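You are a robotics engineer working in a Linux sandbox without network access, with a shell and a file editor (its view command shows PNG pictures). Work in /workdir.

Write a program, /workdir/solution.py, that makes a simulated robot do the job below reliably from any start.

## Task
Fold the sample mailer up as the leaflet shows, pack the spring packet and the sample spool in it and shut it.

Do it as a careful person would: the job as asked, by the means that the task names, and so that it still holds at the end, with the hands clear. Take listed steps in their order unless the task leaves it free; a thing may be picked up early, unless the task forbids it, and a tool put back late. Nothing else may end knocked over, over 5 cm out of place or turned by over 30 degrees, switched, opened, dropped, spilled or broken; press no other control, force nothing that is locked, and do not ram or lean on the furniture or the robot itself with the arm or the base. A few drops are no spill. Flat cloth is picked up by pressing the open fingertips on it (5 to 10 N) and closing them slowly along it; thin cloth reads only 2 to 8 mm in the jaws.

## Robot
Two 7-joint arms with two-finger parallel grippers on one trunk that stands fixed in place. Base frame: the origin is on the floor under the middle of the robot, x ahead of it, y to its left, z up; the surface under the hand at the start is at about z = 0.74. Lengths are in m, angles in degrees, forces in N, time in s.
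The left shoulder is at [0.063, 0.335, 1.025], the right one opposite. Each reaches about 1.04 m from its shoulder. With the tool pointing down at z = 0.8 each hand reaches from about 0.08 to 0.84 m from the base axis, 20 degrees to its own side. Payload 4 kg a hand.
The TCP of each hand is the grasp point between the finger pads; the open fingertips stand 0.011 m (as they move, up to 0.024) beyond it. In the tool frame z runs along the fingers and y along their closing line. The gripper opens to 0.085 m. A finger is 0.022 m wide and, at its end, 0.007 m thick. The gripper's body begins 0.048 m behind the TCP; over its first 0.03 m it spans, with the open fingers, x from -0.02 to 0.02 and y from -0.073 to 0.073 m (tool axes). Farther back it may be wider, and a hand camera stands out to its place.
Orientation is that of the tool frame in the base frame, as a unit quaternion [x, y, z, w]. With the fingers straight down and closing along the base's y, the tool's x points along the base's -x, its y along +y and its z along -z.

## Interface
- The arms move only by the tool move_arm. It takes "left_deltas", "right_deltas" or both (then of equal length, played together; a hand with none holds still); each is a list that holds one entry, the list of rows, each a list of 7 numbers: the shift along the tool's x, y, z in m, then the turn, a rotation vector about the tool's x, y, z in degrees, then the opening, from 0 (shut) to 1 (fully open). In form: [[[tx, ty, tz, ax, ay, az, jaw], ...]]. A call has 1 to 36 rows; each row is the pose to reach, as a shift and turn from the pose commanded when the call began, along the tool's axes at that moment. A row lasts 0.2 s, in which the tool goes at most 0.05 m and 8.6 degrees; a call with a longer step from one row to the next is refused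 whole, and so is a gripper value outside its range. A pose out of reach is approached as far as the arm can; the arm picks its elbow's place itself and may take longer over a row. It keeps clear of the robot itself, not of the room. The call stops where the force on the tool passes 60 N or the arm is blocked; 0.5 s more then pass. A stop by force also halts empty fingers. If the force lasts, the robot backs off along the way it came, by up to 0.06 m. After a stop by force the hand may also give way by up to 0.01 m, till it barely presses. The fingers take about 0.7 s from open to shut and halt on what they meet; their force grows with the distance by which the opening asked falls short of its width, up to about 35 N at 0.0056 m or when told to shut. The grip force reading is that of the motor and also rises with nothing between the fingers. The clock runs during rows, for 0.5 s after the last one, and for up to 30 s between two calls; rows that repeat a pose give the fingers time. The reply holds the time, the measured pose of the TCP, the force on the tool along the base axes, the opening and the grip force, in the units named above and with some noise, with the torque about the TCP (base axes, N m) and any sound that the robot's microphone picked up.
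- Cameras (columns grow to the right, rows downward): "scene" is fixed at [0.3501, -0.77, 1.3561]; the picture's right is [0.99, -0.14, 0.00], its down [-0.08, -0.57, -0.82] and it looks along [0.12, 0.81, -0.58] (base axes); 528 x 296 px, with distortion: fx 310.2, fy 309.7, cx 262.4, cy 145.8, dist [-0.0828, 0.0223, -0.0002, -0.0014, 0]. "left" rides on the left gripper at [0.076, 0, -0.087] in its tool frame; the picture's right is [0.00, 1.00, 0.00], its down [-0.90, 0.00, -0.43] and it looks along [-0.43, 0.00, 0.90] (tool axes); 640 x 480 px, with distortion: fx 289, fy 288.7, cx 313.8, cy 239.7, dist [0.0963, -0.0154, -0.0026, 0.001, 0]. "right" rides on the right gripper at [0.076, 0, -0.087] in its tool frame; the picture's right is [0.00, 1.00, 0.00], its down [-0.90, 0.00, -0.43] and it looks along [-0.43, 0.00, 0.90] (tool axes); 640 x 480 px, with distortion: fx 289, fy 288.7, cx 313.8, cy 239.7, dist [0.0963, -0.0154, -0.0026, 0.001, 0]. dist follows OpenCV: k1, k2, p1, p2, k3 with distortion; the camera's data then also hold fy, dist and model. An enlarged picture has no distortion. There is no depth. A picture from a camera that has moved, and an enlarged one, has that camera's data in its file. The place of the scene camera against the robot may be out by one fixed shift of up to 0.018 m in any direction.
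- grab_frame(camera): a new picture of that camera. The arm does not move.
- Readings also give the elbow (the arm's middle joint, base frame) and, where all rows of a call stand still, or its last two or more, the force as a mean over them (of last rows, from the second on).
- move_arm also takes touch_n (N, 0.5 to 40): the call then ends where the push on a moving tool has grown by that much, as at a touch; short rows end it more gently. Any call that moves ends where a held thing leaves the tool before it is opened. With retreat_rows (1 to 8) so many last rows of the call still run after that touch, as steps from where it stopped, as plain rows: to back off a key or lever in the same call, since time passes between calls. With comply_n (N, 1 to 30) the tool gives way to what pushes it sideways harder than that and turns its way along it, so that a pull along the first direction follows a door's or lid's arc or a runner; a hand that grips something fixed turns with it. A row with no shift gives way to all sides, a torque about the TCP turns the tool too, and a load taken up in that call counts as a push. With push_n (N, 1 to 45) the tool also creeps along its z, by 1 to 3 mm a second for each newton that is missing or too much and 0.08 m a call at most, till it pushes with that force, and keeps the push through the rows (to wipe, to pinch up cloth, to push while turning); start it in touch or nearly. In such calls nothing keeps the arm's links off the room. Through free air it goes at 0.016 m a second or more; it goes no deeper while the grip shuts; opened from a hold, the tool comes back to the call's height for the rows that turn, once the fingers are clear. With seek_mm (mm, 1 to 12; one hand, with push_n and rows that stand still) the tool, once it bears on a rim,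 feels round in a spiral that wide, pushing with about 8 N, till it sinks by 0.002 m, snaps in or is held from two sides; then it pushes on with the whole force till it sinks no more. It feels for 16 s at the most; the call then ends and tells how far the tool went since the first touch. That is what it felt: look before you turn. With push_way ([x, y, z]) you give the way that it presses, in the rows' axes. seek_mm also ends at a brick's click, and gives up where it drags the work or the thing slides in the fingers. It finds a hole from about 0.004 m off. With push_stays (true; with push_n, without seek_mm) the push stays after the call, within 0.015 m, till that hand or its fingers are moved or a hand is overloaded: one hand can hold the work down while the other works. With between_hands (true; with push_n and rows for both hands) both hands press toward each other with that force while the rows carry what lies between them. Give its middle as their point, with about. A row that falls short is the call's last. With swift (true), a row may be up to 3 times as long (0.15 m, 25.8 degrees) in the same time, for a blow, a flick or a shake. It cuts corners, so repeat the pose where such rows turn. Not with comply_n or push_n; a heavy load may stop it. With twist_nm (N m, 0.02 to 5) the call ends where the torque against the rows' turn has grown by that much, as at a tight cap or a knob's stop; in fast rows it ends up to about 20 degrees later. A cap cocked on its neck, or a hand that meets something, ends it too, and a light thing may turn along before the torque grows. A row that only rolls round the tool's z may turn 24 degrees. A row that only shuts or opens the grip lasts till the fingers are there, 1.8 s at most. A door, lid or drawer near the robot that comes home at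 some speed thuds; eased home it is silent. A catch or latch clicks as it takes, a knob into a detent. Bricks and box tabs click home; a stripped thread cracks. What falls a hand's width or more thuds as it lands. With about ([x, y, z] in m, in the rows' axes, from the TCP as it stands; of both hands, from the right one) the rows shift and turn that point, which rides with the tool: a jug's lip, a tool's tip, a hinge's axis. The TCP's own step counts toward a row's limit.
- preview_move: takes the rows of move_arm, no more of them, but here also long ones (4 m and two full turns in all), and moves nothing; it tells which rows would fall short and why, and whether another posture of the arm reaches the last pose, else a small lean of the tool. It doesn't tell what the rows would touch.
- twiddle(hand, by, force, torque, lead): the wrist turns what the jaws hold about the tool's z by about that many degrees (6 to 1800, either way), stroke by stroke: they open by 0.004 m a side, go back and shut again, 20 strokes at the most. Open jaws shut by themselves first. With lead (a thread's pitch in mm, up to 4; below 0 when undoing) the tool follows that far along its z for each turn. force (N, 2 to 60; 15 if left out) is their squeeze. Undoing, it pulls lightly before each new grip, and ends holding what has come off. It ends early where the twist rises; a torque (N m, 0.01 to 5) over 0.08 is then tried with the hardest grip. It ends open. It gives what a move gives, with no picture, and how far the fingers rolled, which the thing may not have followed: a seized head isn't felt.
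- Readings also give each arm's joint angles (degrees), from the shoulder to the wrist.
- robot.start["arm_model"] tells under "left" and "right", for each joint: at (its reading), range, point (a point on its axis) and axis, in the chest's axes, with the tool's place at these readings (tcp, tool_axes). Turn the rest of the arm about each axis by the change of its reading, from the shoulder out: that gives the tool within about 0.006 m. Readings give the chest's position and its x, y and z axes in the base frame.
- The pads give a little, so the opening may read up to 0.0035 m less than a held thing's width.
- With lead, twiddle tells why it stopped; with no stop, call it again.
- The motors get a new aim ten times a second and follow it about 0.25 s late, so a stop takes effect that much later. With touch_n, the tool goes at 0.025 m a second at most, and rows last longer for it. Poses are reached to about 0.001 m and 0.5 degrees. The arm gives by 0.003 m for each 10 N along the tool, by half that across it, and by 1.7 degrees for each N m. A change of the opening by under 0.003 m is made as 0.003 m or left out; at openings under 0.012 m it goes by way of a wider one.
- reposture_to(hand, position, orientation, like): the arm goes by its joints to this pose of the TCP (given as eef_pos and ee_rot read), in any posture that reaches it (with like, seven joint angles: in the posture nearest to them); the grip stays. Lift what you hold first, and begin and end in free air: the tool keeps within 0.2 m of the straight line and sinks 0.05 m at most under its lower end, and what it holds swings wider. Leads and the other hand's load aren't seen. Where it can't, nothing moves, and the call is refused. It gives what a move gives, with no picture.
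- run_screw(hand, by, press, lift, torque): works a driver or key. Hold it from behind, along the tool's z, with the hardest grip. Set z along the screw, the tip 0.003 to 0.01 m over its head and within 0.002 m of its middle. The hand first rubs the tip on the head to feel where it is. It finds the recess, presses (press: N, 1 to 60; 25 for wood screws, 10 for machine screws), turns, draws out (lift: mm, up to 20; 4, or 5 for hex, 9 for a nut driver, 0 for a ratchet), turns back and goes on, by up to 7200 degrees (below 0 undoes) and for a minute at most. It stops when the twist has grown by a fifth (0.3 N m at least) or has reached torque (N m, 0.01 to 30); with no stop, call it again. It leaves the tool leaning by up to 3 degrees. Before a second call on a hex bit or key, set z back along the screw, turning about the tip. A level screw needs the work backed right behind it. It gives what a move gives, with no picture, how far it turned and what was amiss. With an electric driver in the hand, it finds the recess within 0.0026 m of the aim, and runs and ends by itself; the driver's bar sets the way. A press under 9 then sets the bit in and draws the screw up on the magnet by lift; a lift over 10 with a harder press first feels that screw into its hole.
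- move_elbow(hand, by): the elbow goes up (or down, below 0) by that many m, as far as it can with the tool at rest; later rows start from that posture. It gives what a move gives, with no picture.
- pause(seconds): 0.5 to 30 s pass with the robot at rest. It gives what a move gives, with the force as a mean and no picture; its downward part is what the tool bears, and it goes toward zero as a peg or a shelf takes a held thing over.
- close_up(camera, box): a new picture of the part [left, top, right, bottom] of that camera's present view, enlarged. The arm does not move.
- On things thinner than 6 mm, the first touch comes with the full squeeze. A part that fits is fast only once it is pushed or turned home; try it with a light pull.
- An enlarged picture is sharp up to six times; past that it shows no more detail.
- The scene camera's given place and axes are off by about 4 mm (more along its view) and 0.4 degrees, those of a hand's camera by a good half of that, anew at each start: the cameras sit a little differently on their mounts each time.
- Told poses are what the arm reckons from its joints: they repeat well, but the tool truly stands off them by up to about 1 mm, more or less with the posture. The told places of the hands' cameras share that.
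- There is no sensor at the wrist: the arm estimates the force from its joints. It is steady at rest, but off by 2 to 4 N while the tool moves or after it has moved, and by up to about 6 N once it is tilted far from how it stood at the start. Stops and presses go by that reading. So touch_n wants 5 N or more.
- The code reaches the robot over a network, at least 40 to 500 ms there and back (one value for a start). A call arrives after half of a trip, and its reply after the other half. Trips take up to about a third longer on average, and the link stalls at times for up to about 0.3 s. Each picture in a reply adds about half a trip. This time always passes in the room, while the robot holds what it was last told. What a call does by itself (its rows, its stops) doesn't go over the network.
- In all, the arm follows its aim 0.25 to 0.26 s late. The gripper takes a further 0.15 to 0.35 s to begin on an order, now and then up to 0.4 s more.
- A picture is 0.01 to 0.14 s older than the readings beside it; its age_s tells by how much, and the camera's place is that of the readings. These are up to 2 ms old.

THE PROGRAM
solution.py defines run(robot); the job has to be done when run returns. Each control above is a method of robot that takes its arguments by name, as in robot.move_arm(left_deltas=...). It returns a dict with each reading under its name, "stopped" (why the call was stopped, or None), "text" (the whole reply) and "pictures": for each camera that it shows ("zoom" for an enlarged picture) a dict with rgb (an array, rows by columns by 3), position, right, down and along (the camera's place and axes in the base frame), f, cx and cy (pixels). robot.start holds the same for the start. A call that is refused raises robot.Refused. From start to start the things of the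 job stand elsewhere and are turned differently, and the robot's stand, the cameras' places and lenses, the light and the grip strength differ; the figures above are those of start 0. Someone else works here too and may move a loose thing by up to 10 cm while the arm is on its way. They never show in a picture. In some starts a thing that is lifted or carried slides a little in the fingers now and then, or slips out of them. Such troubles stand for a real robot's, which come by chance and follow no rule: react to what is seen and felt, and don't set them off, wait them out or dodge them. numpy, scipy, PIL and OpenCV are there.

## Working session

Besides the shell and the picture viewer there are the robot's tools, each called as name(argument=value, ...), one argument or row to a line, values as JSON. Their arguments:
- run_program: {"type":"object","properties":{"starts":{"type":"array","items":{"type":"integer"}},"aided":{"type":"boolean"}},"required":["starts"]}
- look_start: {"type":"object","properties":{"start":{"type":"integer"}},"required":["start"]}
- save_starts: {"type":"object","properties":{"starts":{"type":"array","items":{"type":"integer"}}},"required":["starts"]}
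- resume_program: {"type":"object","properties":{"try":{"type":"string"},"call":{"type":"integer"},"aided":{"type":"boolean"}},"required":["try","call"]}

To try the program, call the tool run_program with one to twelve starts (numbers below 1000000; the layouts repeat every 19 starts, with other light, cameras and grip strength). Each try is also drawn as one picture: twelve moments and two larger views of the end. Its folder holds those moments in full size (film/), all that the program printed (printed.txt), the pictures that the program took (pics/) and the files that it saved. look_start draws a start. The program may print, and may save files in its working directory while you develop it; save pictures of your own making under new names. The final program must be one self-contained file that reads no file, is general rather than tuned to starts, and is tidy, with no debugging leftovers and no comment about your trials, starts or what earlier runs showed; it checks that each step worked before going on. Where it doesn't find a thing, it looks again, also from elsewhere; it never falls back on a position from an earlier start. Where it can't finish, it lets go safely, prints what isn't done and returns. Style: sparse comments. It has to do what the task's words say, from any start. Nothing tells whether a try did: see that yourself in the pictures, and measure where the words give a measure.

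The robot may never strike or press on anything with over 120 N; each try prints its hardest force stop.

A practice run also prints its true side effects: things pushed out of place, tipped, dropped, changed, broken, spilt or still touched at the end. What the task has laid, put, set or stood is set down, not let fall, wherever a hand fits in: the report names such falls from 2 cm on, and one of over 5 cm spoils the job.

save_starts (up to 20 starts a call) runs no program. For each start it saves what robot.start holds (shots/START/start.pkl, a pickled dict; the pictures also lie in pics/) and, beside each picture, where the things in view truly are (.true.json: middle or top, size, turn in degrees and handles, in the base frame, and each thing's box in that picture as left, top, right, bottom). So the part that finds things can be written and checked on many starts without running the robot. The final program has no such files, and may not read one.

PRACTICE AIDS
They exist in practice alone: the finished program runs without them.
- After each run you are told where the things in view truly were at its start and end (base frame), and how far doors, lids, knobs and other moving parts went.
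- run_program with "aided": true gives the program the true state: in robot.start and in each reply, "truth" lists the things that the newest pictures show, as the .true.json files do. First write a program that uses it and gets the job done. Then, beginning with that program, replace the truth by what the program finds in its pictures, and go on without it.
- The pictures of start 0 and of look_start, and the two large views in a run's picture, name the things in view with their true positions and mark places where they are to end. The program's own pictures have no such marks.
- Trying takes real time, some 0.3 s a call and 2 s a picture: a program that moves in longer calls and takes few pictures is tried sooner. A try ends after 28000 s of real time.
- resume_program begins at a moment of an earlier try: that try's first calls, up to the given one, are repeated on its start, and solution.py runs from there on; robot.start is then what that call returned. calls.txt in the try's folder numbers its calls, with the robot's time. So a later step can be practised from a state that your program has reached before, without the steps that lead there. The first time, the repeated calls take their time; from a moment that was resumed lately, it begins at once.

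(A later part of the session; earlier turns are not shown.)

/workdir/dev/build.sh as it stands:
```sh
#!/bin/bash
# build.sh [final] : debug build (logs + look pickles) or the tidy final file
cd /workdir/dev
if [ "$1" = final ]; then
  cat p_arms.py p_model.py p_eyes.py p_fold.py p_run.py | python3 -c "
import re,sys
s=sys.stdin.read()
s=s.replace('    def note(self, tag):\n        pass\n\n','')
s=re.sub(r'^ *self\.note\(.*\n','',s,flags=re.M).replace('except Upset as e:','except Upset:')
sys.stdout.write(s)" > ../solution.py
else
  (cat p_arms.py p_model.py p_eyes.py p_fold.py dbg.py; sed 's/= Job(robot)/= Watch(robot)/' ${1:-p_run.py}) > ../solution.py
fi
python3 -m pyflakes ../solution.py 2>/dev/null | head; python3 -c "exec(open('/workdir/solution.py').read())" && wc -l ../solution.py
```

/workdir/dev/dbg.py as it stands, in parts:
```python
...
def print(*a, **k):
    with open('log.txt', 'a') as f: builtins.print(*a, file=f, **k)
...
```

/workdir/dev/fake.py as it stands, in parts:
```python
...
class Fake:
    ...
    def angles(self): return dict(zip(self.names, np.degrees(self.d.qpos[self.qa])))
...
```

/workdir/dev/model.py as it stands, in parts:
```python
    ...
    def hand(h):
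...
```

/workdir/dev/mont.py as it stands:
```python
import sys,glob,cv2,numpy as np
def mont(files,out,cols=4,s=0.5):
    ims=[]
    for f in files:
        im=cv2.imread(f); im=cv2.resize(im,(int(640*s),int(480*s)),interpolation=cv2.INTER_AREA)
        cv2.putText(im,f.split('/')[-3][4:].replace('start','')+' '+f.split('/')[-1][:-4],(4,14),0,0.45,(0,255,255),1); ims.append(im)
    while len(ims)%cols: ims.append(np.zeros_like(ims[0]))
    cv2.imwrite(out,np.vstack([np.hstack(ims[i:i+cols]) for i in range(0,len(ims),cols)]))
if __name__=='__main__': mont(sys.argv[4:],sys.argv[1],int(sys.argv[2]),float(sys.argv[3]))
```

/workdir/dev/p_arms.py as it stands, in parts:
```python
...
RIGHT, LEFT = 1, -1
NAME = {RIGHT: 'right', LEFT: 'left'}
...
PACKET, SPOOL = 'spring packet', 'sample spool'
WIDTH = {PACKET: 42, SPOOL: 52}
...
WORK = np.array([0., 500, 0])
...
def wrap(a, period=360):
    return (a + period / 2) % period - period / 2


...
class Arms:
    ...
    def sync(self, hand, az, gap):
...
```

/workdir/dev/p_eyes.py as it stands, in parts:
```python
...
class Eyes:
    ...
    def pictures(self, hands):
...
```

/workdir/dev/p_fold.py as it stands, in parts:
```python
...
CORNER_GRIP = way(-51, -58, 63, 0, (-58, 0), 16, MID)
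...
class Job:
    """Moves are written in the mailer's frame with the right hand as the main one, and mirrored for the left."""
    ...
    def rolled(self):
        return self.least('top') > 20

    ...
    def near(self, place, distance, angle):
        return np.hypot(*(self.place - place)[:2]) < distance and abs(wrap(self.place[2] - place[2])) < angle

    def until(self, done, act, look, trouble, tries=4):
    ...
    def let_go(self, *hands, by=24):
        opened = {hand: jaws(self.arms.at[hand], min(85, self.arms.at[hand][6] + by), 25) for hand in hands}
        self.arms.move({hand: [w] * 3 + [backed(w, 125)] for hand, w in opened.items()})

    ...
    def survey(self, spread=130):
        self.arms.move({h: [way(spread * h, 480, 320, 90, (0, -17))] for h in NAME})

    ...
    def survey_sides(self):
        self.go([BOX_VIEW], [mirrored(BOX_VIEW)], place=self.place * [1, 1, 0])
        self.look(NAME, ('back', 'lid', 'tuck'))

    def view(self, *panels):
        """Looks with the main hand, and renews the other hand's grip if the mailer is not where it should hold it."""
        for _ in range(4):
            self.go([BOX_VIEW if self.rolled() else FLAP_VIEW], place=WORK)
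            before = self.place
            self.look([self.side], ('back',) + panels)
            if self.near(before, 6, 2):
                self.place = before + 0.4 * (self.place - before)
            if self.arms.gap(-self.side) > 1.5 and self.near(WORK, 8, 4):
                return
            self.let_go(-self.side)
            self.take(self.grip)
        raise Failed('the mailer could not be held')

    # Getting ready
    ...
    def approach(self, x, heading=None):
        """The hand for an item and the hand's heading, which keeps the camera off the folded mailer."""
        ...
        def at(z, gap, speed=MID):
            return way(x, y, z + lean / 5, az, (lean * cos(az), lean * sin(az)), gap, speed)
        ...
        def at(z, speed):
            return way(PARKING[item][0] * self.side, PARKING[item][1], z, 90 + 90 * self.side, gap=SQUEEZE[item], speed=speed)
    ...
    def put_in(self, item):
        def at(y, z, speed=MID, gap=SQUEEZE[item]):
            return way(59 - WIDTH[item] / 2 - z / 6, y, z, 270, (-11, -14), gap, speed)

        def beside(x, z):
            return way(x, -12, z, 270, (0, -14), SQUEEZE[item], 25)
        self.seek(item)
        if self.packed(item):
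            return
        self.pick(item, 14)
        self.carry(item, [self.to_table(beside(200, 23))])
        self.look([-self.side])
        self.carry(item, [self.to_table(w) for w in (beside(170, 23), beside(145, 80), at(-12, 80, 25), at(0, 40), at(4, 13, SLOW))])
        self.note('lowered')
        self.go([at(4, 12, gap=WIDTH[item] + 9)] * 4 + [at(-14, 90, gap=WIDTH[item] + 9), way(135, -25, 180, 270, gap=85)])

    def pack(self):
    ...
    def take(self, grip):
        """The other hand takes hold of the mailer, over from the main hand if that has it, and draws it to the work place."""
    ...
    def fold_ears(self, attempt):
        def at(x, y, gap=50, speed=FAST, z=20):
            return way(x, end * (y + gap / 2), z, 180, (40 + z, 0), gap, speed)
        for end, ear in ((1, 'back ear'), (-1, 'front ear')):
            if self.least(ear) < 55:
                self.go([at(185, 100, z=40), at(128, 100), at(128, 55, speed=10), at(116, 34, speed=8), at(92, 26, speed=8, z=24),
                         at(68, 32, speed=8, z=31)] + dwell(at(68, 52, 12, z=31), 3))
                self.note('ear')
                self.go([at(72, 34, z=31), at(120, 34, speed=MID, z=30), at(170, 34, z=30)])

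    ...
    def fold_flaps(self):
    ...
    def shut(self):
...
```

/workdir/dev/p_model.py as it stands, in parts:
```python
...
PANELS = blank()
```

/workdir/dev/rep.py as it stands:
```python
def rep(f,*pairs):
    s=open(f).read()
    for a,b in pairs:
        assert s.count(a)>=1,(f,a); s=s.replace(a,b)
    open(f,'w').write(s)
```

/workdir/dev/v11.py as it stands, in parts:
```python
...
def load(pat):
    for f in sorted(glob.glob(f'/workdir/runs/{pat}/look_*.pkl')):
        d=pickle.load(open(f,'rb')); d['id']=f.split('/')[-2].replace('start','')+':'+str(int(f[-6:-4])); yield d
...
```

View /tmp/a.png

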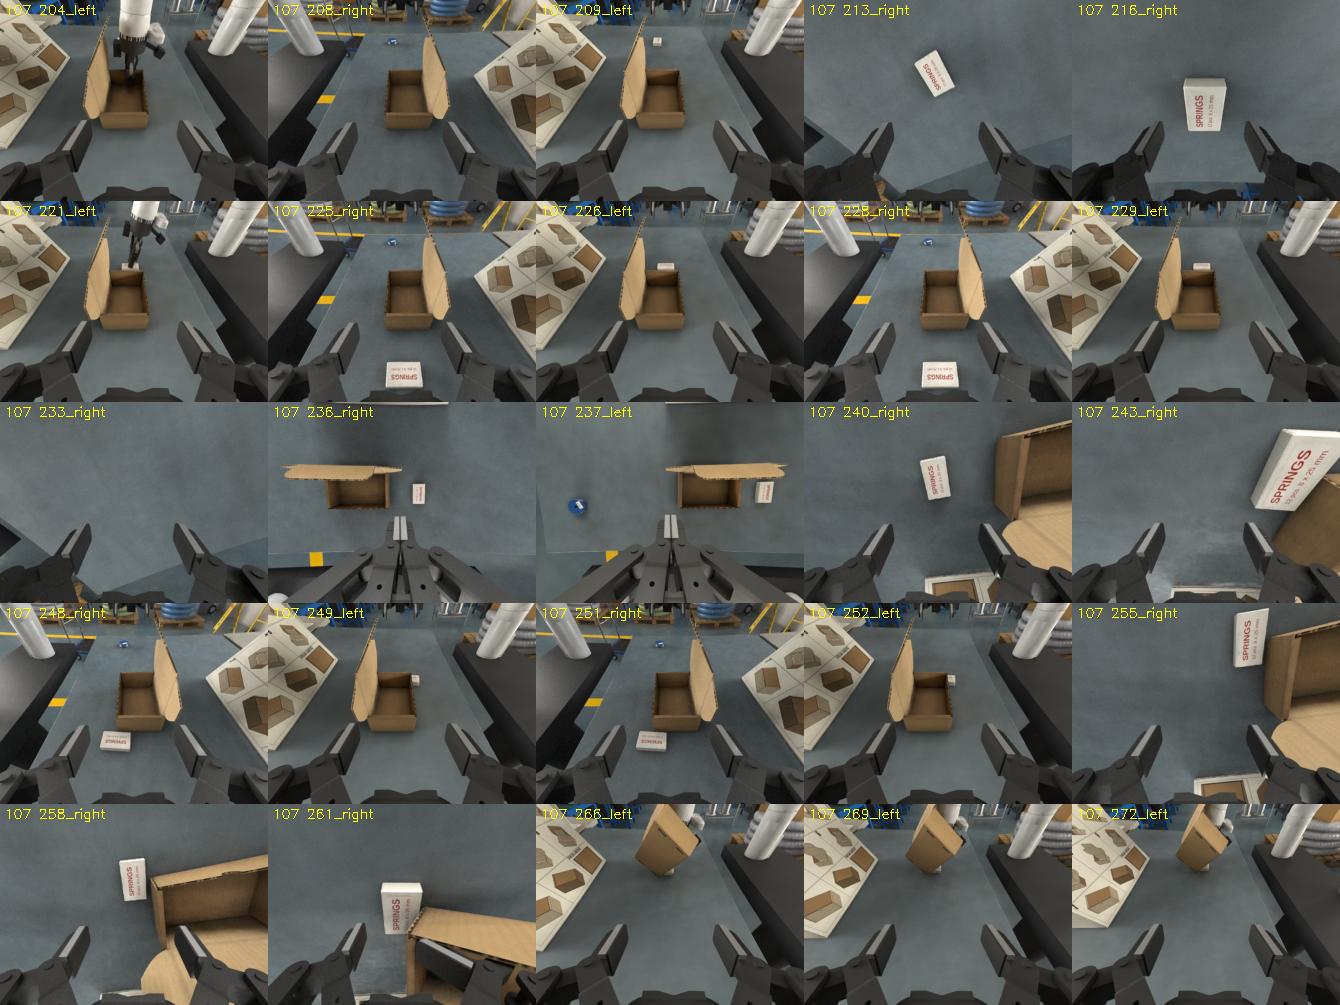

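```bash
cd /workdir
python3 - <<'E'
import pickle,glob
for d in sorted(glob.glob('runs/04[456]_*')):
    last=None; out=[]
    for f in sorted(glob.glob(d+'/look_*.pkl')):
        L=pickle.load(open(f,'rb')); t=L['truth'].get('leaflet')
        if t:
            k=(tuple(t['centre']),t.get('yaw'))
            if k!=last: out.append((f[-6:-4],L['kind'],k)); last=k; sz=t.get('size')
    print(d[5:],out)
print(sz)
E
```

```text
044_start33 [('19', 'confirm', ((0.838, -0.054, 0.873), -72.0))]
044_start39 [('21', 'confirm', ((0.91, -0.036, 0.873), -95.0))]
044_start44 [('24', 'confirm', ((0.826, 0.005, 0.873), -83.0))]
044_start46 [('03', 'pick', ((0.807, -0.138, 0.873), -108.0))]
044_start5 []
044_start50 [('19', 'confirm', ((0.864, -0.07, 0.873), -90.0))]
045_start2 [('03', 'pick', ((0.832, -0.135, 0.873), -81.0))]
045_start44 [('19', 'confirm', ((0.826, 0.005, 0.873), -83.0))]
045_start49 [('19', 'confirm', ((0.905, 0.121, 0.873), -76.0))]
045_start5 []
045_start51 [('03', 'pick', ((0.891, -0.102, 0.873), -93.0))]
045_start54 []
046_start2 [('03', 'pick', ((0.832, -0.135, 0.873), -81.0))]
046_start38 [('19', 'confirm', ((0.864, -0.02, 0.873), -90.0))]
046_start41 [('17', 'confirm', ((0.884, -0.067, 0.873), -78.0))]
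046_start42 [('21', 'confirm', ((0.89, -0.109, 0.873), -90.0))]
046_start45 [('19', 'confirm', ((0.815, -0.139, 0.873), -96.0))]
046_start47 [('19', 'confirm', ((0.882, 0.073, 0.873), -91.0))]
046_start48 [('19', 'confirm', ((0.914, -0.02, 0.873), -90.0))]
046_start54 []
[0.42, 0.193, 0.265]
```

View /workdir/runs/047_start103/film.png

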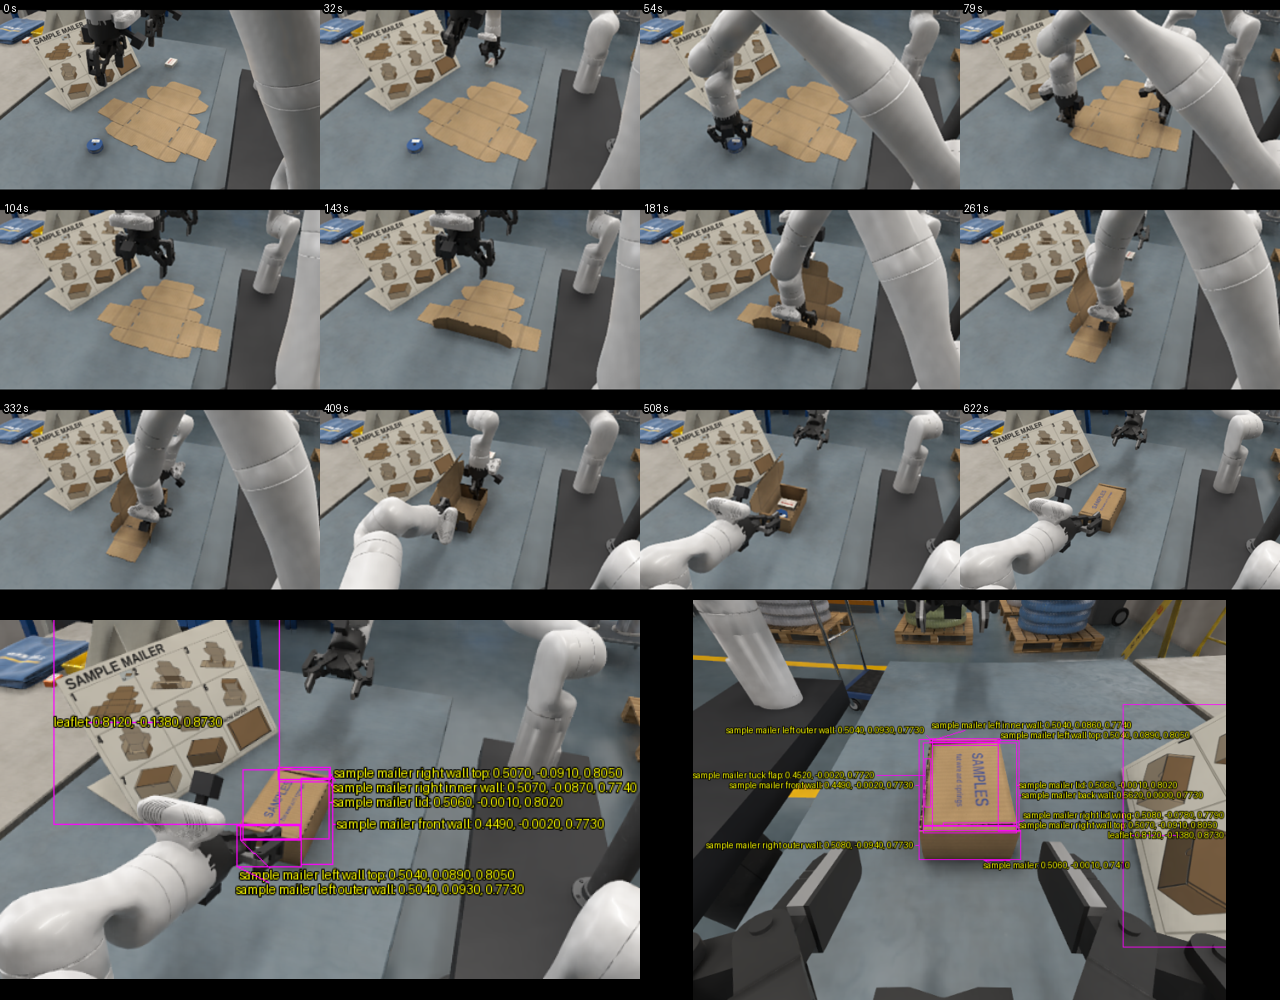

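```bash
cd /workdir && python3 - <<'E'
import glob,json,cv2,numpy as np
groups={}
for f in sorted(glob.glob('runs/047_start103/pics/*_right.json')):
    j=json.load(open(f)); groups.setdefault(tuple(np.round(j['position'],2)),[]).append((f[:-5]+'.png',j))
for k,v in groups.items():
    if len(v)<2: continue
    def proj(j,p):
        d=np.array(p)-j['position']; return np.array([d@j['right'],d@j['down']])/(d@j['along'])*j['f']+[j['cx'],j['cy']]
    p=[0.79,-0.08,0.80]; c=proj(v[0][1],p).round().astype(int)
    if not (30<c[0]<625 and 30<c[1]<450): print(k,'out',c,[f[-13:-10] for f,_ in v]); continue
    g=lambda f: np.float32(cv2.imread(f,0)[c[1]-30:c[1]+30,c[0]-40:c[0]+14])
    print(k,[(f[-13:-10],*np.round(np.array(cv2.phaseCorrelate(g(v[0][0]),g(f))[0])-(proj(j,p)-proj(v[0][1],p)),1)) for f,j in v])
E
grep -c . runs/047_start103/calls.txt; grep -n "leaflet" -o runs/044_start46/*.txt | head -2
```

```text
(np.float64(0.52), np.float64(-0.13), np.float64(1.19)) out [270 -35] ['007', '028', '049']
(np.float64(0.43), np.float64(-0.22), np.float64(1.12)) out [ 18 227] ['063', '078', '096']
(np.float64(0.48), np.float64(-0.24), np.float64(1.05)) [('068', np.float64(0.0), np.float64(-0.0)), ('135', np.float64(-0.7), np.float64(-0.1)), ('143', np.float64(1.5), np.float64(-0.4)), ('151', np.float64(5.8), np.float64(0.7))]
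(np.float64(0.44), np.float64(-0.22), np.float64(1.12)) out [ 12 228] ['114', '126']
(np.float64(0.48), np.float64(-0.26), np.float64(1.04)) [('165', np.float64(0.0), np.float64(0.0)), ('206', np.float64(-0.0), np.float64(0.1)), ('224', np.float64(-0.2), np.float64(-0.7)), ('228', np.float64(5.0), np.float64(0.1)), ('240', np.float64(6.5), np.float64(-2.1)), ('246', np.float64(5.8), np.float64(-2.4)), ('249', np.float64(6.3), np.float64(-2.2)), ('268', np.float64(1.0), np.float64(-0.7)), ('275', np.float64(0.4), np.float64(-0.5)), ('280', np.float64(1.1), np.float64(-0.1)), ('292', np.float64(0.0), np.float64(-0.3))]
256
```

```bash
cd /workdir && python3 dev/mont.py /tmp/a.png 2 0.8 /workdir/runs/047_start103/pics/{068,135,143,151}_right.png; for n in 068 135 143 151; do cut -c1-160 runs/047_start103/pics/${n}_right.json; echo; done
```

```text
{"position": [0.4801, -0.2374, 1.0473], "right": [1.0, -0.0006, 0.0012], "down": [0.0, -0.8694, -0.4941], "along": [0.0013, 0.4941, -0.8694], "f": 289.0, "cx": 

{"position": [0.4798, -0.2372, 1.0472], "right": [1.0, 0.0012, -0.0051], "down": [-0.0014, -0.8684, -0.4958], "along": [-0.005, 0.4958, -0.8684], "f": 289.0, "c

{"position": [0.4804, -0.2363, 1.0467], "right": [1.0, 0.0018, -0.0083], "down": [-0.0025, -0.8707, -0.4919], "along": [-0.0081, 0.4919, -0.8705], "f": 289.0, "

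{"position": [0.4801, -0.2372, 1.048], "right": [1.0, 0.0042, -0.0061], "down": [0.0006, -0.8705, -0.4922], "along": [-0.0073, 0.4922, -0.8704], "f": 289.0, "cx
```

View /tmp/a.png

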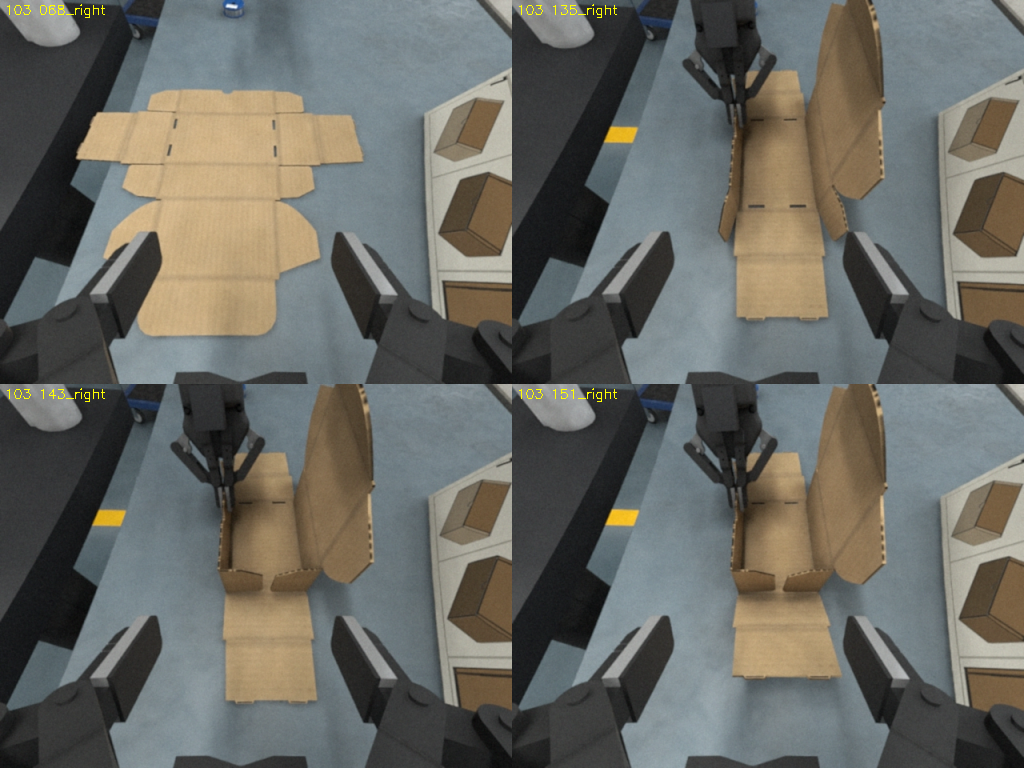

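```bash
cd /workdir/dev && grep -n "def take" -A16 p_fold.py && grep -n "def approach" -A30 p_fold.py && cat p_run.py && cat rep.py
```

```text
373:    def take(self, grip):
374-        """The other hand takes hold of the mailer, over from the main hand if that has it, and draws it to the work place."""
375-        self.grip = grip
376-        shut = jaws(grip, 0, 25)
377-        self.go(other=[backed(jaws(grip, grip[6], FAST), 85), grip] + [shut] * 3)
378-        if self.arms.at[self.side][6] == 0:
379-            self.let_go(self.side)
380-        if self.arms.gap(-self.side) > 1.5:
381-            count = 1 if self.near(WORK, 10, 5) else 12
382-            self.arms.move({-self.side: [self.to_table(shut, self.place + (WORK - self.place) * (k + 1) / count) for k in range(count)]})
383-            self.place = WORK
384-        self.note('taken')
385-
386-    def change_hands(self, grip):
387-        self.side = -self.side
388-        self.take(grip)
389-
219:    def approach(self, x, heading=None):
220-        """The hand for an item and the hand's heading, which keeps the camera off the folded mailer."""
221-        hand = RIGHT if x > 0 else LEFT
222-        swing = 170 if self.rolled() and abs(x - self.place[0]) < 290 else 60
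223-        if heading is None:
224-            return hand, 90 + swing * hand
225-        middle = 90 + min(swing, 112) * hand
226-        return hand, middle + wrap(heading - middle, 180)
227-
228-    def seek(self, item):
229-        """Finds the item from above the table, then from close by."""
230-        for spread in (130, 130, 320, 220, 420):
231-            if self.items[item] is None:
232-                self.survey(spread)
233-                self.items[item] = find_item(self.eyes.pictures(NAME), item, WORK, 640)
234-            if self.items[item] is not None:
235-                if self.packed(item):
236-                    return
237-                x, y, _ = self.items[item]
238-                hand, az = self.approach(x)
239-                hover = way(x - 23 * cos(az), y - 23 * sin(az), 130, az, gap=85)
240-                self.arms.move({hand: [backed(hover, max(0, self.arms.at[hand][2] - 150)), hover]})
241-                self.items[item] = place = find_item(self.eyes.pictures([hand]), item, (x, y), 180)
242-                if place is not None and np.hypot(place[0] - x, place[1] - y) < 45:
243-                    return
244-        raise Failed(f'the {item} could not be found')
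245-
246-    def pick(self, item, lean=0):
247-        def at(z, gap, speed=MID):
248-            return way(x, y, z + lean / 5, az, (lean * cos(az), lean * sin(az)), gap, speed)
249-        x, y, heading = self.items[item]


def run(robot):
    job = Job(robot)
    parts = {'folding the mailer up': (job.clear_table, job.lay_across, job.calibrate, job.raise_walls, job.side_walls),
             'packing the spring packet and the sample spool': (job.pack,),
             'shutting the lid': (job.fold_flaps, job.shut)}
    try:
        for part, steps in list(parts.items()):
            for step in steps:
                step()
            del parts[part]
    except (Failed, robot.Refused) as trouble:
        print(f'Not done: {", ".join(parts)} ({trouble}).')
        with suppress(Failed, robot.Refused):
            job.let_go(*NAME)
def rep(f,*pairs):
    s=open(f).read()
    for a,b in pairs:
        assert s.count(a)>=1,(f,a); s=s.replace(a,b)
    open(f,'w').write(s)
```

```bash
cd /workdir/dev && cp p_fold.py p_fold_v6.py && python3 - <<'E'
from rep import rep
rep('p_fold.py',
("""    def take(self, grip):
        \"\"\"The other hand takes hold of the mailer, over from the main hand if that has it, and draws it to the work place.\"\"\"""",
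"""    def take(self, grip, goal=WORK):
        \"\"\"The other hand takes hold of the mailer, over from the main hand if that has it, and draws it to the goal.\"\"\""""),
("count = 1 if self.near(WORK, 10, 5) else 12","count = 1 if self.near(goal, 10, 5) else 12"),
("self.place + (WORK - self.place) * (k + 1) / count) for k in range(count)]})\n            self.place = WORK",
 "self.place + (goal - self.place) * (k + 1) / count) for k in range(count)]})\n            self.place = goal"),
("""    def change_hands(self, grip):""","""    def release(self):
        self.let_go(-self.side)
        self.grip = None
        self.survey_sides()

    def change_hands(self, grip):"""),
("""        self.let_go(-self.side)
        self.grip = None
        self.survey_sides()
        for item in WIDTH:""","""        self.release()
        for item in WIDTH:"""),
("hand = RIGHT if x > 0 else LEFT","hand = RIGHT if x > (self.place[0] if self.rolled() else 0) else LEFT"),
("""    def seek(self, item):""","""    def crowding(self, item):
        \"\"\"By how much the folded mailer stands too close to the item for an open hand.\"\"\"
        if not self.rolled():
            return 0
        x, y, _ = self.items[item] - self.place
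        return max(0, 215 + np.clip(y, 0, 70) - abs(x))

    def make_room(self, item):
        self.survey_sides()
        self.side, _ = self.approach(self.items[item][0])
        self.take(CORNER_GRIP, self.place * [1, 1, 0] - [self.side * (self.crowding(item) + 25), 0, 0])

    def seek(self, item):"""),
("""                    return
                x, y, _ = self.items[item]
                hand, az""","""                    return
                self.until(lambda: not self.crowding(item), lambda _: self.make_room(item), self.release,
                           f'the {item} lies too close to the mailer')
                x, y, _ = self.items[item]
                hand, az"""),
("np.hypot(place[0] - x, place[1] - y) < 45:","np.hypot(place[0] - x, place[1] - y) < 45 and not self.crowding(item):"),
("beside(200, 23)","beside(230, 23)"),
("at(185, 100, z=40)","at(170, 100, 10, z=35)"),
)
E
cat > e20.py <<'E'


def run(robot):
    job = Job(robot)
    job.place = WORK
    for n in PANELS:
        if n not in ('base','lid','tuck') and 'wing' not in n: job.angles[n] = 90.
    job.angles.update(lid=-9., tuck=23.)
    job.arms.at[RIGHT][3] = 260 + wrap(job.arms.at[RIGHT][3] - 260)
    job.let_go(*NAME)
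    job.survey(); job.eyes.pictures(NAME)
    job.items = {PACKET: np.array([200., 488, 90]), SPOOL: np.array([-450., 440, 0])}
    job.release = lambda r=job.release: r() if job.grip is not None else job.survey_sides()
    job.pack(); job.fold_flaps(); job.shut()
E
./build.sh e20.py
```

```text
1138 ../solution.py
```

resume_program(
  try="047_start107",
  call=205,
  aided=true,
)

```text
start 107: the program ran to its end; ended at 742 s after 120 calls; force stops 0; side effects: none; picture: runs/048_start107/film.png
truly, at the start (base frame, m): sample mailer middle [0.528, -0.039, 0.741], turned 148.0 degrees; spring packet middle [0.513, -0.348, 0.749], turned 62.0 degrees; sample mailer inside top [0.526, -0.043, 0.743], turned 148.0 degrees; sample spool middle [0.392, 0.304, 0.749], turned 57.0 degrees; sample mailer left lid wing middle [0.525, -0.243, 0.741], turned to 0.0 degrees (shut 90.0, open 0.0); sample mailer right front ear middle [0.476, 0.095, 0.741], turned to -0.0 degrees (shut 90.0, open 0.0); sample mailer tuck flap middle [0.392, -0.257, 0.741], turned to -0.0 degrees (shut 90.0, open 0.0); sample mailer lid middle [0.436, -0.187, 0.741], turned to -0.0 degrees (shut 90.0, open 0.0); sample mailer front wall middle [0.574, 0.035, 0.741], turned to 0.0 degrees (shut 90.0, open 0.0); sample mailer left back ear middle [0.58, -0.174, 0.741], turned to 0.0 degrees (shut 90.0, open 0.0); sample mailer right outer wall middle [0.422, 0.027, 0.741], turned to -0.0 degrees (shut 90.0, open 0.0); sample mailer right wall top middle [0.392, 0.045, 0.741], turned to 0.0 degrees (shut 90.0, open 0.0); sample mailer right inner wall middle [0.363, 0.063, 0.741], turned to 0.0 degrees (shut 90.0, open 0.0); sample mailer back wall middle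 [0.481, -0.114, 0.741], turned to -0.0 degrees (shut 90.0, open 0.0); sample mailer right lid wing middle [0.346, -0.132, 0.741], turned to 0.0 degrees (shut 90.0, open 0.0); sample mailer left outer wall middle [0.634, -0.105, 0.741], turned to -0.0 degrees (shut 90.0, open 0.0)
truly, at the end (base frame, m): sample mailer middle [0.507, -0.001, 0.741], turned -88.0 degrees; sample mailer left wall top middle [0.504, 0.089, 0.805], turned to 87.5 degrees (shut 90.0, open 0.0); sample mailer right wall top middle [0.51, -0.091, 0.805], turned to 88.8 degrees (shut 90.0, open 0.0); sample mailer left outer wall middle [0.504, 0.092, 0.773], turned to 89.6 degrees (shut 90.0, open 0.0); sample mailer left inner wall middle [0.504, 0.085, 0.774], turned to 91.9 degrees (shut 90.0, open 0.0); sample mailer right outer wall middle [0.51, -0.095, 0.773], turned to 89.6 degrees (shut 90.0, open 0.0); sample mailer left lid wing middle [0.506, 0.076, 0.779], turned to 101.0 degrees (shut 90.0, open 0.0); sample mailer right inner wall middle [0.509, -0.088, 0.774], turned to 90.6 degrees (shut 90.0, open 0.0); sample mailer right lid wing middle [0.51, -0.079, 0.779], turned to 101.1 degrees (shut 90.0, open 0.0); sample mailer lid middle [0.507, -0.001, 0.802], turned to 91.4 degrees (shut 90.0, open 0.0); sample mailer front wall middle [0.45, -0.003, 0.773], turned to 89.3 degrees (shut 90.0, open 0.0); sample mailer tuck flap middle [0.453, -0.003, 0.772], turned to 88.2 degrees (shut 90.0, open 0.0); sample mailer back wall middle [0.563, 0.001, 0.773], turned to 91.0 degrees (shut 90.0, open 0.0); leaflet middle [0.864, -0.07, 0.873], turned -90.0 degrees
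truly, parts that move: sample mailer left lid wing turns from 90 (shut) to 0 (open) degrees: 0 at the start, 0 to 172 on the way, 101 at the end; sample mailer right front ear turns from 90 (shut) to 0 (open) degrees: -0 at the start, -30.4 to 166.6 on the way, 89.5 at the end; sample mailer tuck flap turns from 90 (shut) to 0 (open) degrees: -0 at the start, -0 to 115.3 on the way, 88.2 at the end; sample mailer lid turns from 90 (shut) to 0 (open) degrees: -0 at the start, -1.2 to 91.4 on the way, 91.4 at the end; sample mailer front wall turns from 90 (shut) to 0 (open) degrees: 0 at the start, 0 to 147.6 on the way, 89.3 at the end; sample mailer left back ear turns from 90 (shut) to 0 (open) degrees: 0 at the start, -35.9 to 164.7 on the way, 89.5 at the end; sample mailer right outer wall turns from 90 (shut) to 0 (open) degrees: -0 at the start, -0 to 90.4 on the way, 89.6 at the end; sample mailer right wall top turns from 90 (shut) to 0 (open) degrees: 0 at the start, 0 to 98.9 on the way, 88.8 at the end
```

```bash
cd /workdir && cut -c1-170 runs/048_start107/log.txt | head -70; python3 dev/mont.py /tmp/a.png 6 0.35 $(ls /workdir/runs/048_start107/pics/*_right.png | head -24)
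```

```text
LOOK 2 survey_sides t=520 [  3.2 500.3   0.6] m 0.64 err [ 3.2 -0.7  0.6] L=0 K=31
LOOK 3 survey_sides t=523 [  3.2 500.2   0.5] m 0.62 err [ 3.2 -0.8  0.5] L=-0 K=33
taken t=531 F=90 B=89 lfe=90 rfe=90 lbe=90 lO=90 lT=87 lI=92 rT=89 rI=91 off [-2.9 -1.8 -0.2]  FL 1 -1 0 FR 0 1 1 g 3.2 85.0
LOOK 4 survey_sides t=538 [-40.  498.1   0.1] m 0.68 err [ 2.6 -0.6  0.1] L=0 K=33
ITEM 5 seek packet [126. 444.  86.] err [1. 2.]
LOOK 6 survey_sides t=549 [-40.6 498.   -0. ] m 0.68 err [ 2.1 -0.7 -0. ] L=0 K=34
taken t=557  off [-1.9 -1.3 -0.1]  FL 0 -3 -1 FR 3 -1 -1 g 3.2 85.0
LOOK 7 survey_sides t=563 [-112.7  495.1    0.2] m 0.67 err [ 3.7 -0.9  0.2] L=1 K=32
ITEM 8 seek packet [126.  443.5  86. ] err [1.  1.5]
ITEM 9 pick packet [125.5 444.   86. ] err [0.5 2. ]
picked t=574 rbe=90 rO=90 off [-3.7  0.9 -0.2]  FL -1 -2 -1 FR 1 0 0 g 84.7 41.3
LOOK 10 put_in t=577 [-115.8  492.5   -0.5] m 0.91 err [ 0.5 -3.5 -0.5]
lowered t=582  off [-0.4  3.3  0.5]  FL 1 -2 -2 FR 0 -3 2 g 84.7 41.3
LOOK 11 survey_sides t=591 [-114.2  495.     0.1] m 0.68 err [ 2.8 -1.   0.1] L=-0 K=34
ITEM 12 look packet [-75.7 492.5  87. ] err [ 5.3 -2.5]
ITEM 13 seek spool [-447.5  435.5    0. ] err [ 1.5 -3.5]
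ITEM 14 pick spool [-448.5  435.5    0. ] err [ 0.5 -3.5]
picked t=604 K=33 off [-2.8  1.  -0.1]  FL -2 0 0 FR 0 -1 1 g 52.2 85.0
LOOK 15 put_in t=610 [-113.8  495.7   -0.5] m 0.84 err [ 3.2 -0.3 -0.5]
lowered t=616  off [-3.2  0.1  0.5]  FL 0 -2 1 FR 0 -1 2 g 52.2 85.0
LOOK 16 survey_sides t=624 [-113.7  495.     0.2] m 0.64 err [ 2.6 -1.   0.2] L=0 K=32
ITEM 17 look spool [-139.7  496.     0. ] err [ 4.3 -4. ]
taken t=634  off [-3.3 -2.4  0.4]  FL -1 -3 0 FR 2 1 2 g 85.0 2.8
LOOK 18 view t=636 [ -3.2 494.7   0. ] m 0.92 err [ 0.1 -3.6 -0.5] L=-1/0 K=33
wing t=650 lW=172 off [ 0.4  3.8 -0. ]  FL -1 -1 0 FR 4 0 3 g 7.3 3.2
LOOK 19 view t=655 [ -3.  495.   -0.6] m 0.97 err [ 0.1 -3.6 -0.4] lW=101/101
taken t=665 lW=101 off [-0.7 -1.7 -0.5]  FL 0 -2 -1 FR -1 0 1 g 2.8 24.1
LOOK 20 view t=668 [  2.7 497.6  -0.7] m 0.93 err [ 3.4 -0.  -0.3] L=0/-1 K=33
wing t=681 rW=172 off [-3.   1.   1.3]  FL 1 -2 0 FR 3 -1 4 g 2.8 6.6
LOOK 21 view t=686 [  1.9 498.9   0.1] m 0.97 err [ 3.4 -0.5 -0.3] rW=101/101
tuck t=693 L=2 rW=101 K=103 off [-2.6 -0.3  0. ]  FL 1 0 0 FR 0 0 6 g 2.8 0.0
LOOK 22 view t=699 [  2.3 498.5   0.1] m 1.00 err [ 3.2 -0.2  0.2] L=1/1 K=51/51
half t=708 L=41 K=115 off [-2.8  0.6  0.3]  FL 2 0 -1 FR 1 -2 5 g 2.8 46.9
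   ! 711.4 stopped in row 11 (right hand): the held thing left the tool; the commanded pose is now the measured one
edge t=713 L=61 K=109 off [-1.8  7.3  2. ]  FL 2 -3 -2 FR 2 0 4 g 16.1 43.7
in t=714 B=91 L=66 K=104 off [-0.8  8.6  2.2]  FL 0 -3 -1 FR 3 0 4 g 0.0 47.9
held t=719 L=71 K=103 off [-0.4  7.9  1.6]  FL -1 1 2 FR 1 0 2 g 0.0 84.7
pressed t=727 L=91 K=88 off [-0.7  8.   1.9]  FL 0 -3 8 FR 1 0 2 g 0.0 84.7
LOOK 23 survey_sides t=732 [  3.9 504.5   2.4] m 0.85 err [ 2.9 -2.5  0.4] L=90 K=82
LOOK 24 look t=738 [  5.9 505.3   2.6] m 0.74 err [ 4.9 -1.7  0.6] L=91
```

View /tmp/a.png

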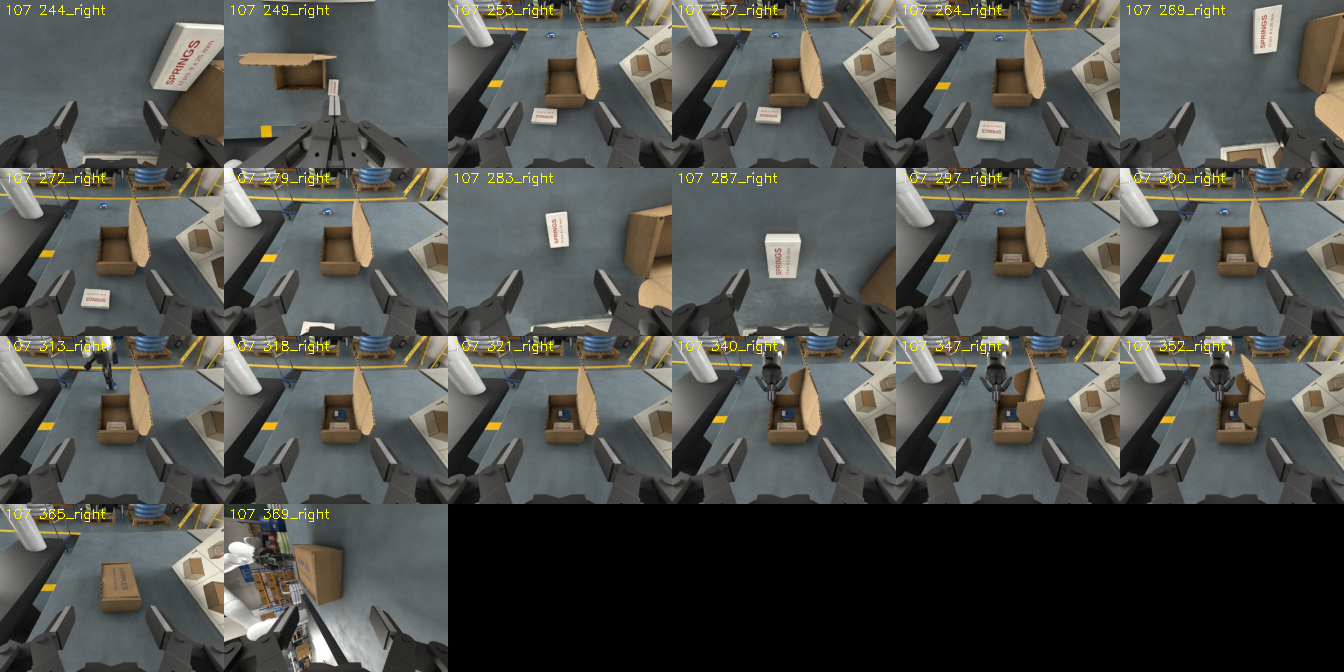

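```bash
cd /workdir/dev; tail -32 ../runs/048_start107/calls.txt | awk '{printf "%s:%s:%s ", $1,$2,substr($4,1,4)}'; cat > e21.py <<'E'


def run(robot):
    global astride
    job = Job(robot)
    job.place = np.array([0., 499, 0])
    for n in PANELS:
        if n not in ('base','lid','tuck'): job.angles[n] = 101. if 'wing' in n else 90.
    job.angles.update(lid=1., tuck=51.)
    job.arms.sync(RIGHT, 180, 85); job.arms.sync(LEFT, 0, 0)
    job.grip = CORNER_GRIP
    job.eyes.casts = CASTS
    good = astride
    astride = lambda rise, bend, *a, **k: good(rise, min(bend, 92), *a, **k)
    first = job.close_lid
    def close(attempt):
        global astride
        try: first(attempt)
        finally: astride = good
    job.close_lid = close
    job.shut()
E
python3 - <<'E'
import pickle
L=pickle.load(open('/workdir/runs/048_start107/look_22.pkl','rb'))
open('e21.py','a').write('CASTS = {%s}\n'%', '.join(f'{h}: np.float32({[float(x) for x in v]})' for h,v in L['casts'].items()))
E
./build.sh e21.py
```

```text
294:666.7:move 295:667.9:paus 296:668.0:grab 297:673.7:move 298:680.8:move 299:683.6:move 300:684.9:move 301:686.1:paus 302:686.2:grab 303:692.7:move 304:695.8:move 305:697.8:move 306:699.0:paus 307:699.1:grab 308:707.5:move 309:711.4:move 310:712.7:move 311:713.9:move 312:716.3:move 313:719.0:move 314:721.6:move 315:727.2:paus 316:729.1:move 317:731.0:move 318:732.2:paus 319:732.3:grab 320:732.5:grab 321:736.5:move 322:737.7:paus 323:737.8:grab 324:738.0:grab 325:741.8:move 1146 ../solution.py
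```

resume_program(
  try="048_start107",
  call=307,
  aided=true,
)

```text
start 107: the program ran to its end; ended at 903 s after 83 calls; force stops 0; side effects: none; picture: runs/049_start107/film.png
truly, at the start (base frame, m): sample mailer middle [0.528, -0.039, 0.741], turned 148.0 degrees; spring packet middle [0.513, -0.348, 0.749], turned 62.0 degrees; sample mailer inside top [0.526, -0.043, 0.743], turned 148.0 degrees; sample spool middle [0.392, 0.304, 0.749], turned 57.0 degrees; sample mailer left lid wing middle [0.525, -0.243, 0.741], turned to 0.0 degrees (shut 90.0, open 0.0); sample mailer right front ear middle [0.476, 0.095, 0.741], turned to -0.0 degrees (shut 90.0, open 0.0); sample mailer tuck flap middle [0.392, -0.257, 0.741], turned to -0.0 degrees (shut 90.0, open 0.0); sample mailer lid middle [0.436, -0.187, 0.741], turned to -0.0 degrees (shut 90.0, open 0.0); sample mailer front wall middle [0.574, 0.035, 0.741], turned to 0.0 degrees (shut 90.0, open 0.0); sample mailer left back ear middle [0.58, -0.174, 0.741], turned to 0.0 degrees (shut 90.0, open 0.0); sample mailer right outer wall middle [0.422, 0.027, 0.741], turned to -0.0 degrees (shut 90.0, open 0.0); sample mailer right wall top middle [0.392, 0.045, 0.741], turned to 0.0 degrees (shut 90.0, open 0.0); sample mailer right inner wall middle [0.363, 0.063, 0.741], turned to 0.0 degrees (shut 90.0, open 0.0); sample mailer back wall middle [0.481, -0.114, 0.741], turned to -0.0 degrees (shut 90.0, open 0.0); sample mailer right lid wing middle [0.346, -0.132, 0.741], turned to 0.0 degrees (shut 90.0, open 0.0); sample mailer left outer wall middle [0.634, -0.105, 0.741], turned to -0.0 degrees (shut 90.0, open 0.0)
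truly, at the end (base frame, m): sample mailer middle [0.508, -0.002, 0.741], turned -88.0 degrees; sample mailer left wall top middle [0.506, 0.088, 0.805], turned to 87.5 degrees (shut 90.0, open 0.0); sample mailer right wall top middle [0.511, -0.092, 0.805], turned to 88.7 degrees (shut 90.0, open 0.0); sample mailer left outer wall middle [0.506, 0.091, 0.773], turned to 89.6 degrees (shut 90.0, open 0.0); sample mailer left inner wall middle [0.506, 0.084, 0.774], turned to 91.9 degrees (shut 90.0, open 0.0); sample mailer left lid wing middle [0.507, 0.076, 0.779], turned to 100.1 degrees (shut 90.0, open 0.0); sample mailer right outer wall middle [0.511, -0.096, 0.773], turned to 89.6 degrees (shut 90.0, open 0.0); sample mailer right inner wall middle [0.511, -0.089, 0.774], turned to 90.7 degrees (shut 90.0, open 0.0); sample mailer right lid wing middle [0.512, -0.08, 0.779], turned to 100.9 degrees (shut 90.0, open 0.0); sample mailer lid middle [0.509, -0.002, 0.802], turned to 91.5 degrees (shut 90.0, open 0.0); sample mailer front wall middle [0.451, -0.004, 0.773], turned to 89.4 degrees (shut 90.0, open 0.0); sample mailer tuck flap middle [0.455, -0.004, 0.772], turned to 88.1 degrees (shut 90.0, open 0.0); sample mailer back wall middle [0.564, -0.001, 0.773], turned to 90.9 degrees (shut 90.0, open 0.0); leaflet middle [0.864, -0.07, 0.873], turned -90.0 degrees
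truly, parts that move: sample mailer left lid wing turns from 90 (shut) to 0 (open) degrees: 0 at the start, 0 to 172 on the way, 100.1 at the end; sample mailer right front ear turns from 90 (shut) to 0 (open) degrees: -0 at the start, -0 to 89.5 on the way, 89.5 at the end; sample mailer tuck flap turns from 90 (shut) to 0 (open) degrees: -0 at the start, -0 to 115 on the way, 88.1 at the end; sample mailer lid turns from 90 (shut) to 0 (open) degrees: -0 at the start, -1.3 to 91.5 on the way, 91.5 at the end; sample mailer front wall turns from 90 (shut) to 0 (open) degrees: 0 at the start, 0 to 91.2 on the way, 89.4 at the end; sample mailer left back ear turns from 90 (shut) to 0 (open) degrees: 0 at the start, 0 to 89.5 on the way, 89.5 at the end; sample mailer right outer wall turns from 90 (shut) to 0 (open) degrees: -0 at the start, -0 to 89.6 on the way, 89.6 at the end; sample mailer right wall top turns from 90 (shut) to 0 (open) degrees: 0 at the start, 0 to 88.8 on the way, 88.7 at the end
```

```bash
cd /workdir && cut -c1-150 runs/049_start107/log.txt | head -70; python3 dev/mont.py /tmp/a.png 6 0.35 $(ls /workdir/runs/049_start107/pics/*_right.png | head -24)
```

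```text
half t=707 F=90 lfe=90 lbe=90 lO=90 lT=87 lI=92 rT=89 rI=91 L=41 lW=101 rW=101 K=94 off [ 0.1 -0.5  0. ]  FL 1 -1 1 FR 1 -1 4 g 2.8 58.8
edge t=710 rfe=90 rO=90 L=59 K=89 off [1.1 1.9 0.7]  FL 2 -2 -2 FR 3 -2 4 g 16.1 58.8
in t=711 B=91 L=66 K=82 off [0.9 5.3 1. ]  FL 1 -3 0 FR 3 0 5 g 0.0 58.8
held t=716 L=72 K=52 off [-1.2 12.3  3.7]  FL -2 -2 1 FR 2 3 1 g 0.0 85.0
pressed t=724 F=91 L=88 K=25 off [-1.  12.7  4.1]  FL -5 -5 19 FR 2 3 1 g 0.0 85.0
LOOK 1 survey_sides t=729 [  1.4 509.1   4.2] m 0.78 err [ 2.4 -2.5  0.2] L=55/54 K=39/40
taken t=735 F=89 B=90 L=56 lW=108 K=40 off [2.6 0.6 0.4]  FL 0 -2 1 FR 0 2 2 g 3.2 85.0
LOOK 2 view t=737 [  5.9 498.8   0.8] m 0.99 err [ 2.9 -1.4  0.3] L=57/56 lW=99/108 K=39/40
LOOK 3 view t=750 [  6.1 499.5   0.3] m 0.97 err [3.1 0.2 0.2] L=-1/-1 K=39/39
opened t=750 B=89 L=-1 lW=101 off [-2.9  0.2 -0.5]  FL -1 -2 1 FR 2 -1 2 g 2.8 85.0
half t=759 L=51 K=106 off [-3.7  3.8  1.2]  FL 3 2 -1 FR -1 -2 4 g 3.2 43.7
edge t=762 B=91 L=67 K=78 off [-4.8 18.5  5.3]  FL 0 -2 0 FR 2 -1 3 g 16.1 43.0
in t=763 L=71 K=68 off [-5.4 19.9  5.7]  FL 0 -1 1 FR 2 -1 4 g 0.0 47.6
held t=768 L=72 K=56 off [-6.1 21.9  6.6]  FL -2 -2 2 FR 1 0 0 g 0.0 85.0
pressed t=777 F=91 L=87 K=28 off [-6.3 23.9  6.1]  FL -2 -7 20 FR 1 0 0 g 0.0 85.0
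LOOK 4 survey_sides t=781 [  2.4 520.3   6.7] m 0.83 err [ 2.8 -2.7 -0.1] L=54/53 K=42/44
taken t=790 F=90 L=55 lW=108 K=44 off [3.4 0.4 0.4]  FL 1 -2 -1 FR 1 0 2 g 2.8 85.0
LOOK 5 view t=792 [  6.2 499.2   0.7] m 0.99 err [ 2.8 -1.2  0.4] L=55/55 lW=102/108 K=43/44
LOOK 6 view t=806 [  6.8 499.5   0.2] m 0.96 err [3.  0.2 0.1] L=-1/-0 rW=96/101 K=43/44
opened t=806 B=89 L=-0 lW=101 off [-2.6 -0.  -0.4]  FL -1 -1 0 FR 0 0 0 g 2.8 84.7
half t=814 L=49 K=110 off [-3.8  3.   1. ]  FL 2 1 1 FR -1 -3 5 g 3.2 44.4
edge t=817 B=91 L=65 K=88 off [-3.4 16.7  3.3]  FL -1 0 -1 FR 0 1 4 g 16.1 43.7
in t=818 L=70 K=79 off [-3.4 17.3  3.5]  FL 0 -2 2 FR 2 0 3 g 0.0 47.9
held t=823 L=73 K=62 off [-4.7 20.6  5. ]  FL 1 -2 2 FR 1 1 1 g 0.0 85.0
pressed t=831 F=91 L=87 K=30 off [-5.2 23.3  4.1]  FL -3 -7 20 FR 1 1 1 g 0.0 85.0
LOOK 7 survey_sides t=836 [  4.3 519.7   5. ] m 0.81 err [ 3.1 -3.1  0.1] L=55/53 rW=95/101 K=47/48
taken t=845 F=89 L=55 lW=108 K=48 off [ 3.6 -0.4  0.4]  FL -1 -2 -2 FR 2 3 3 g 3.2 85.0
LOOK 8 view t=847 [  6.5 499.2   0.6] m 0.99 err [ 2.9 -1.   0.4] L=55/55 lW=103/108 rW=95/101 K=48/48
LOOK 9 view t=860 [  7.3 499.2   0. ] m 0.98 err [ 3.2 -0.1 -0.1] L=-0/0 rW=93/101 K=48/48
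opened t=860 B=89 L=0 lW=101 off [-2.7  0.1 -0.3]  FL 0 0 1 FR 2 1 2 g 2.8 85.0
half t=869 L=46 K=115 off [-3.5  2.2  0.5]  FL 2 2 0 FR 3 -4 4 g 2.8 44.1
edge t=873 B=91 L=62 lW=100 K=107 off [-4.   8.8  1.4]  FL -1 -3 1 FR 3 0 4 g 16.1 43.0
in t=875 L=67 K=104 off [-4.6  9.2  1.2]  FL 1 -2 -1 FR 1 0 5 g 0.0 47.9
held t=880 L=72 K=103 off [-4.5  9.2  1.1]  FL 0 0 2 FR 1 0 2 g 0.0 85.0
pressed t=888 L=92 K=88 off [-4.5  9.2  1.1]  FL -3 -2 8 FR 1 -1 3 g 0.0 85.0
LOOK 10 survey_sides t=893 [  5.3 506.2   2. ] m 0.84 err [ 3.1 -2.2  0.5] L=90/92 lW=104/100 rW=93/101 K=82/88
LOOK 11 look t=899 [  7.1 507.2   2.2] m 0.69 err [ 4.9 -1.2  0.7] L=91/92 lW=105/100 rW=93/101 K=82/88
```

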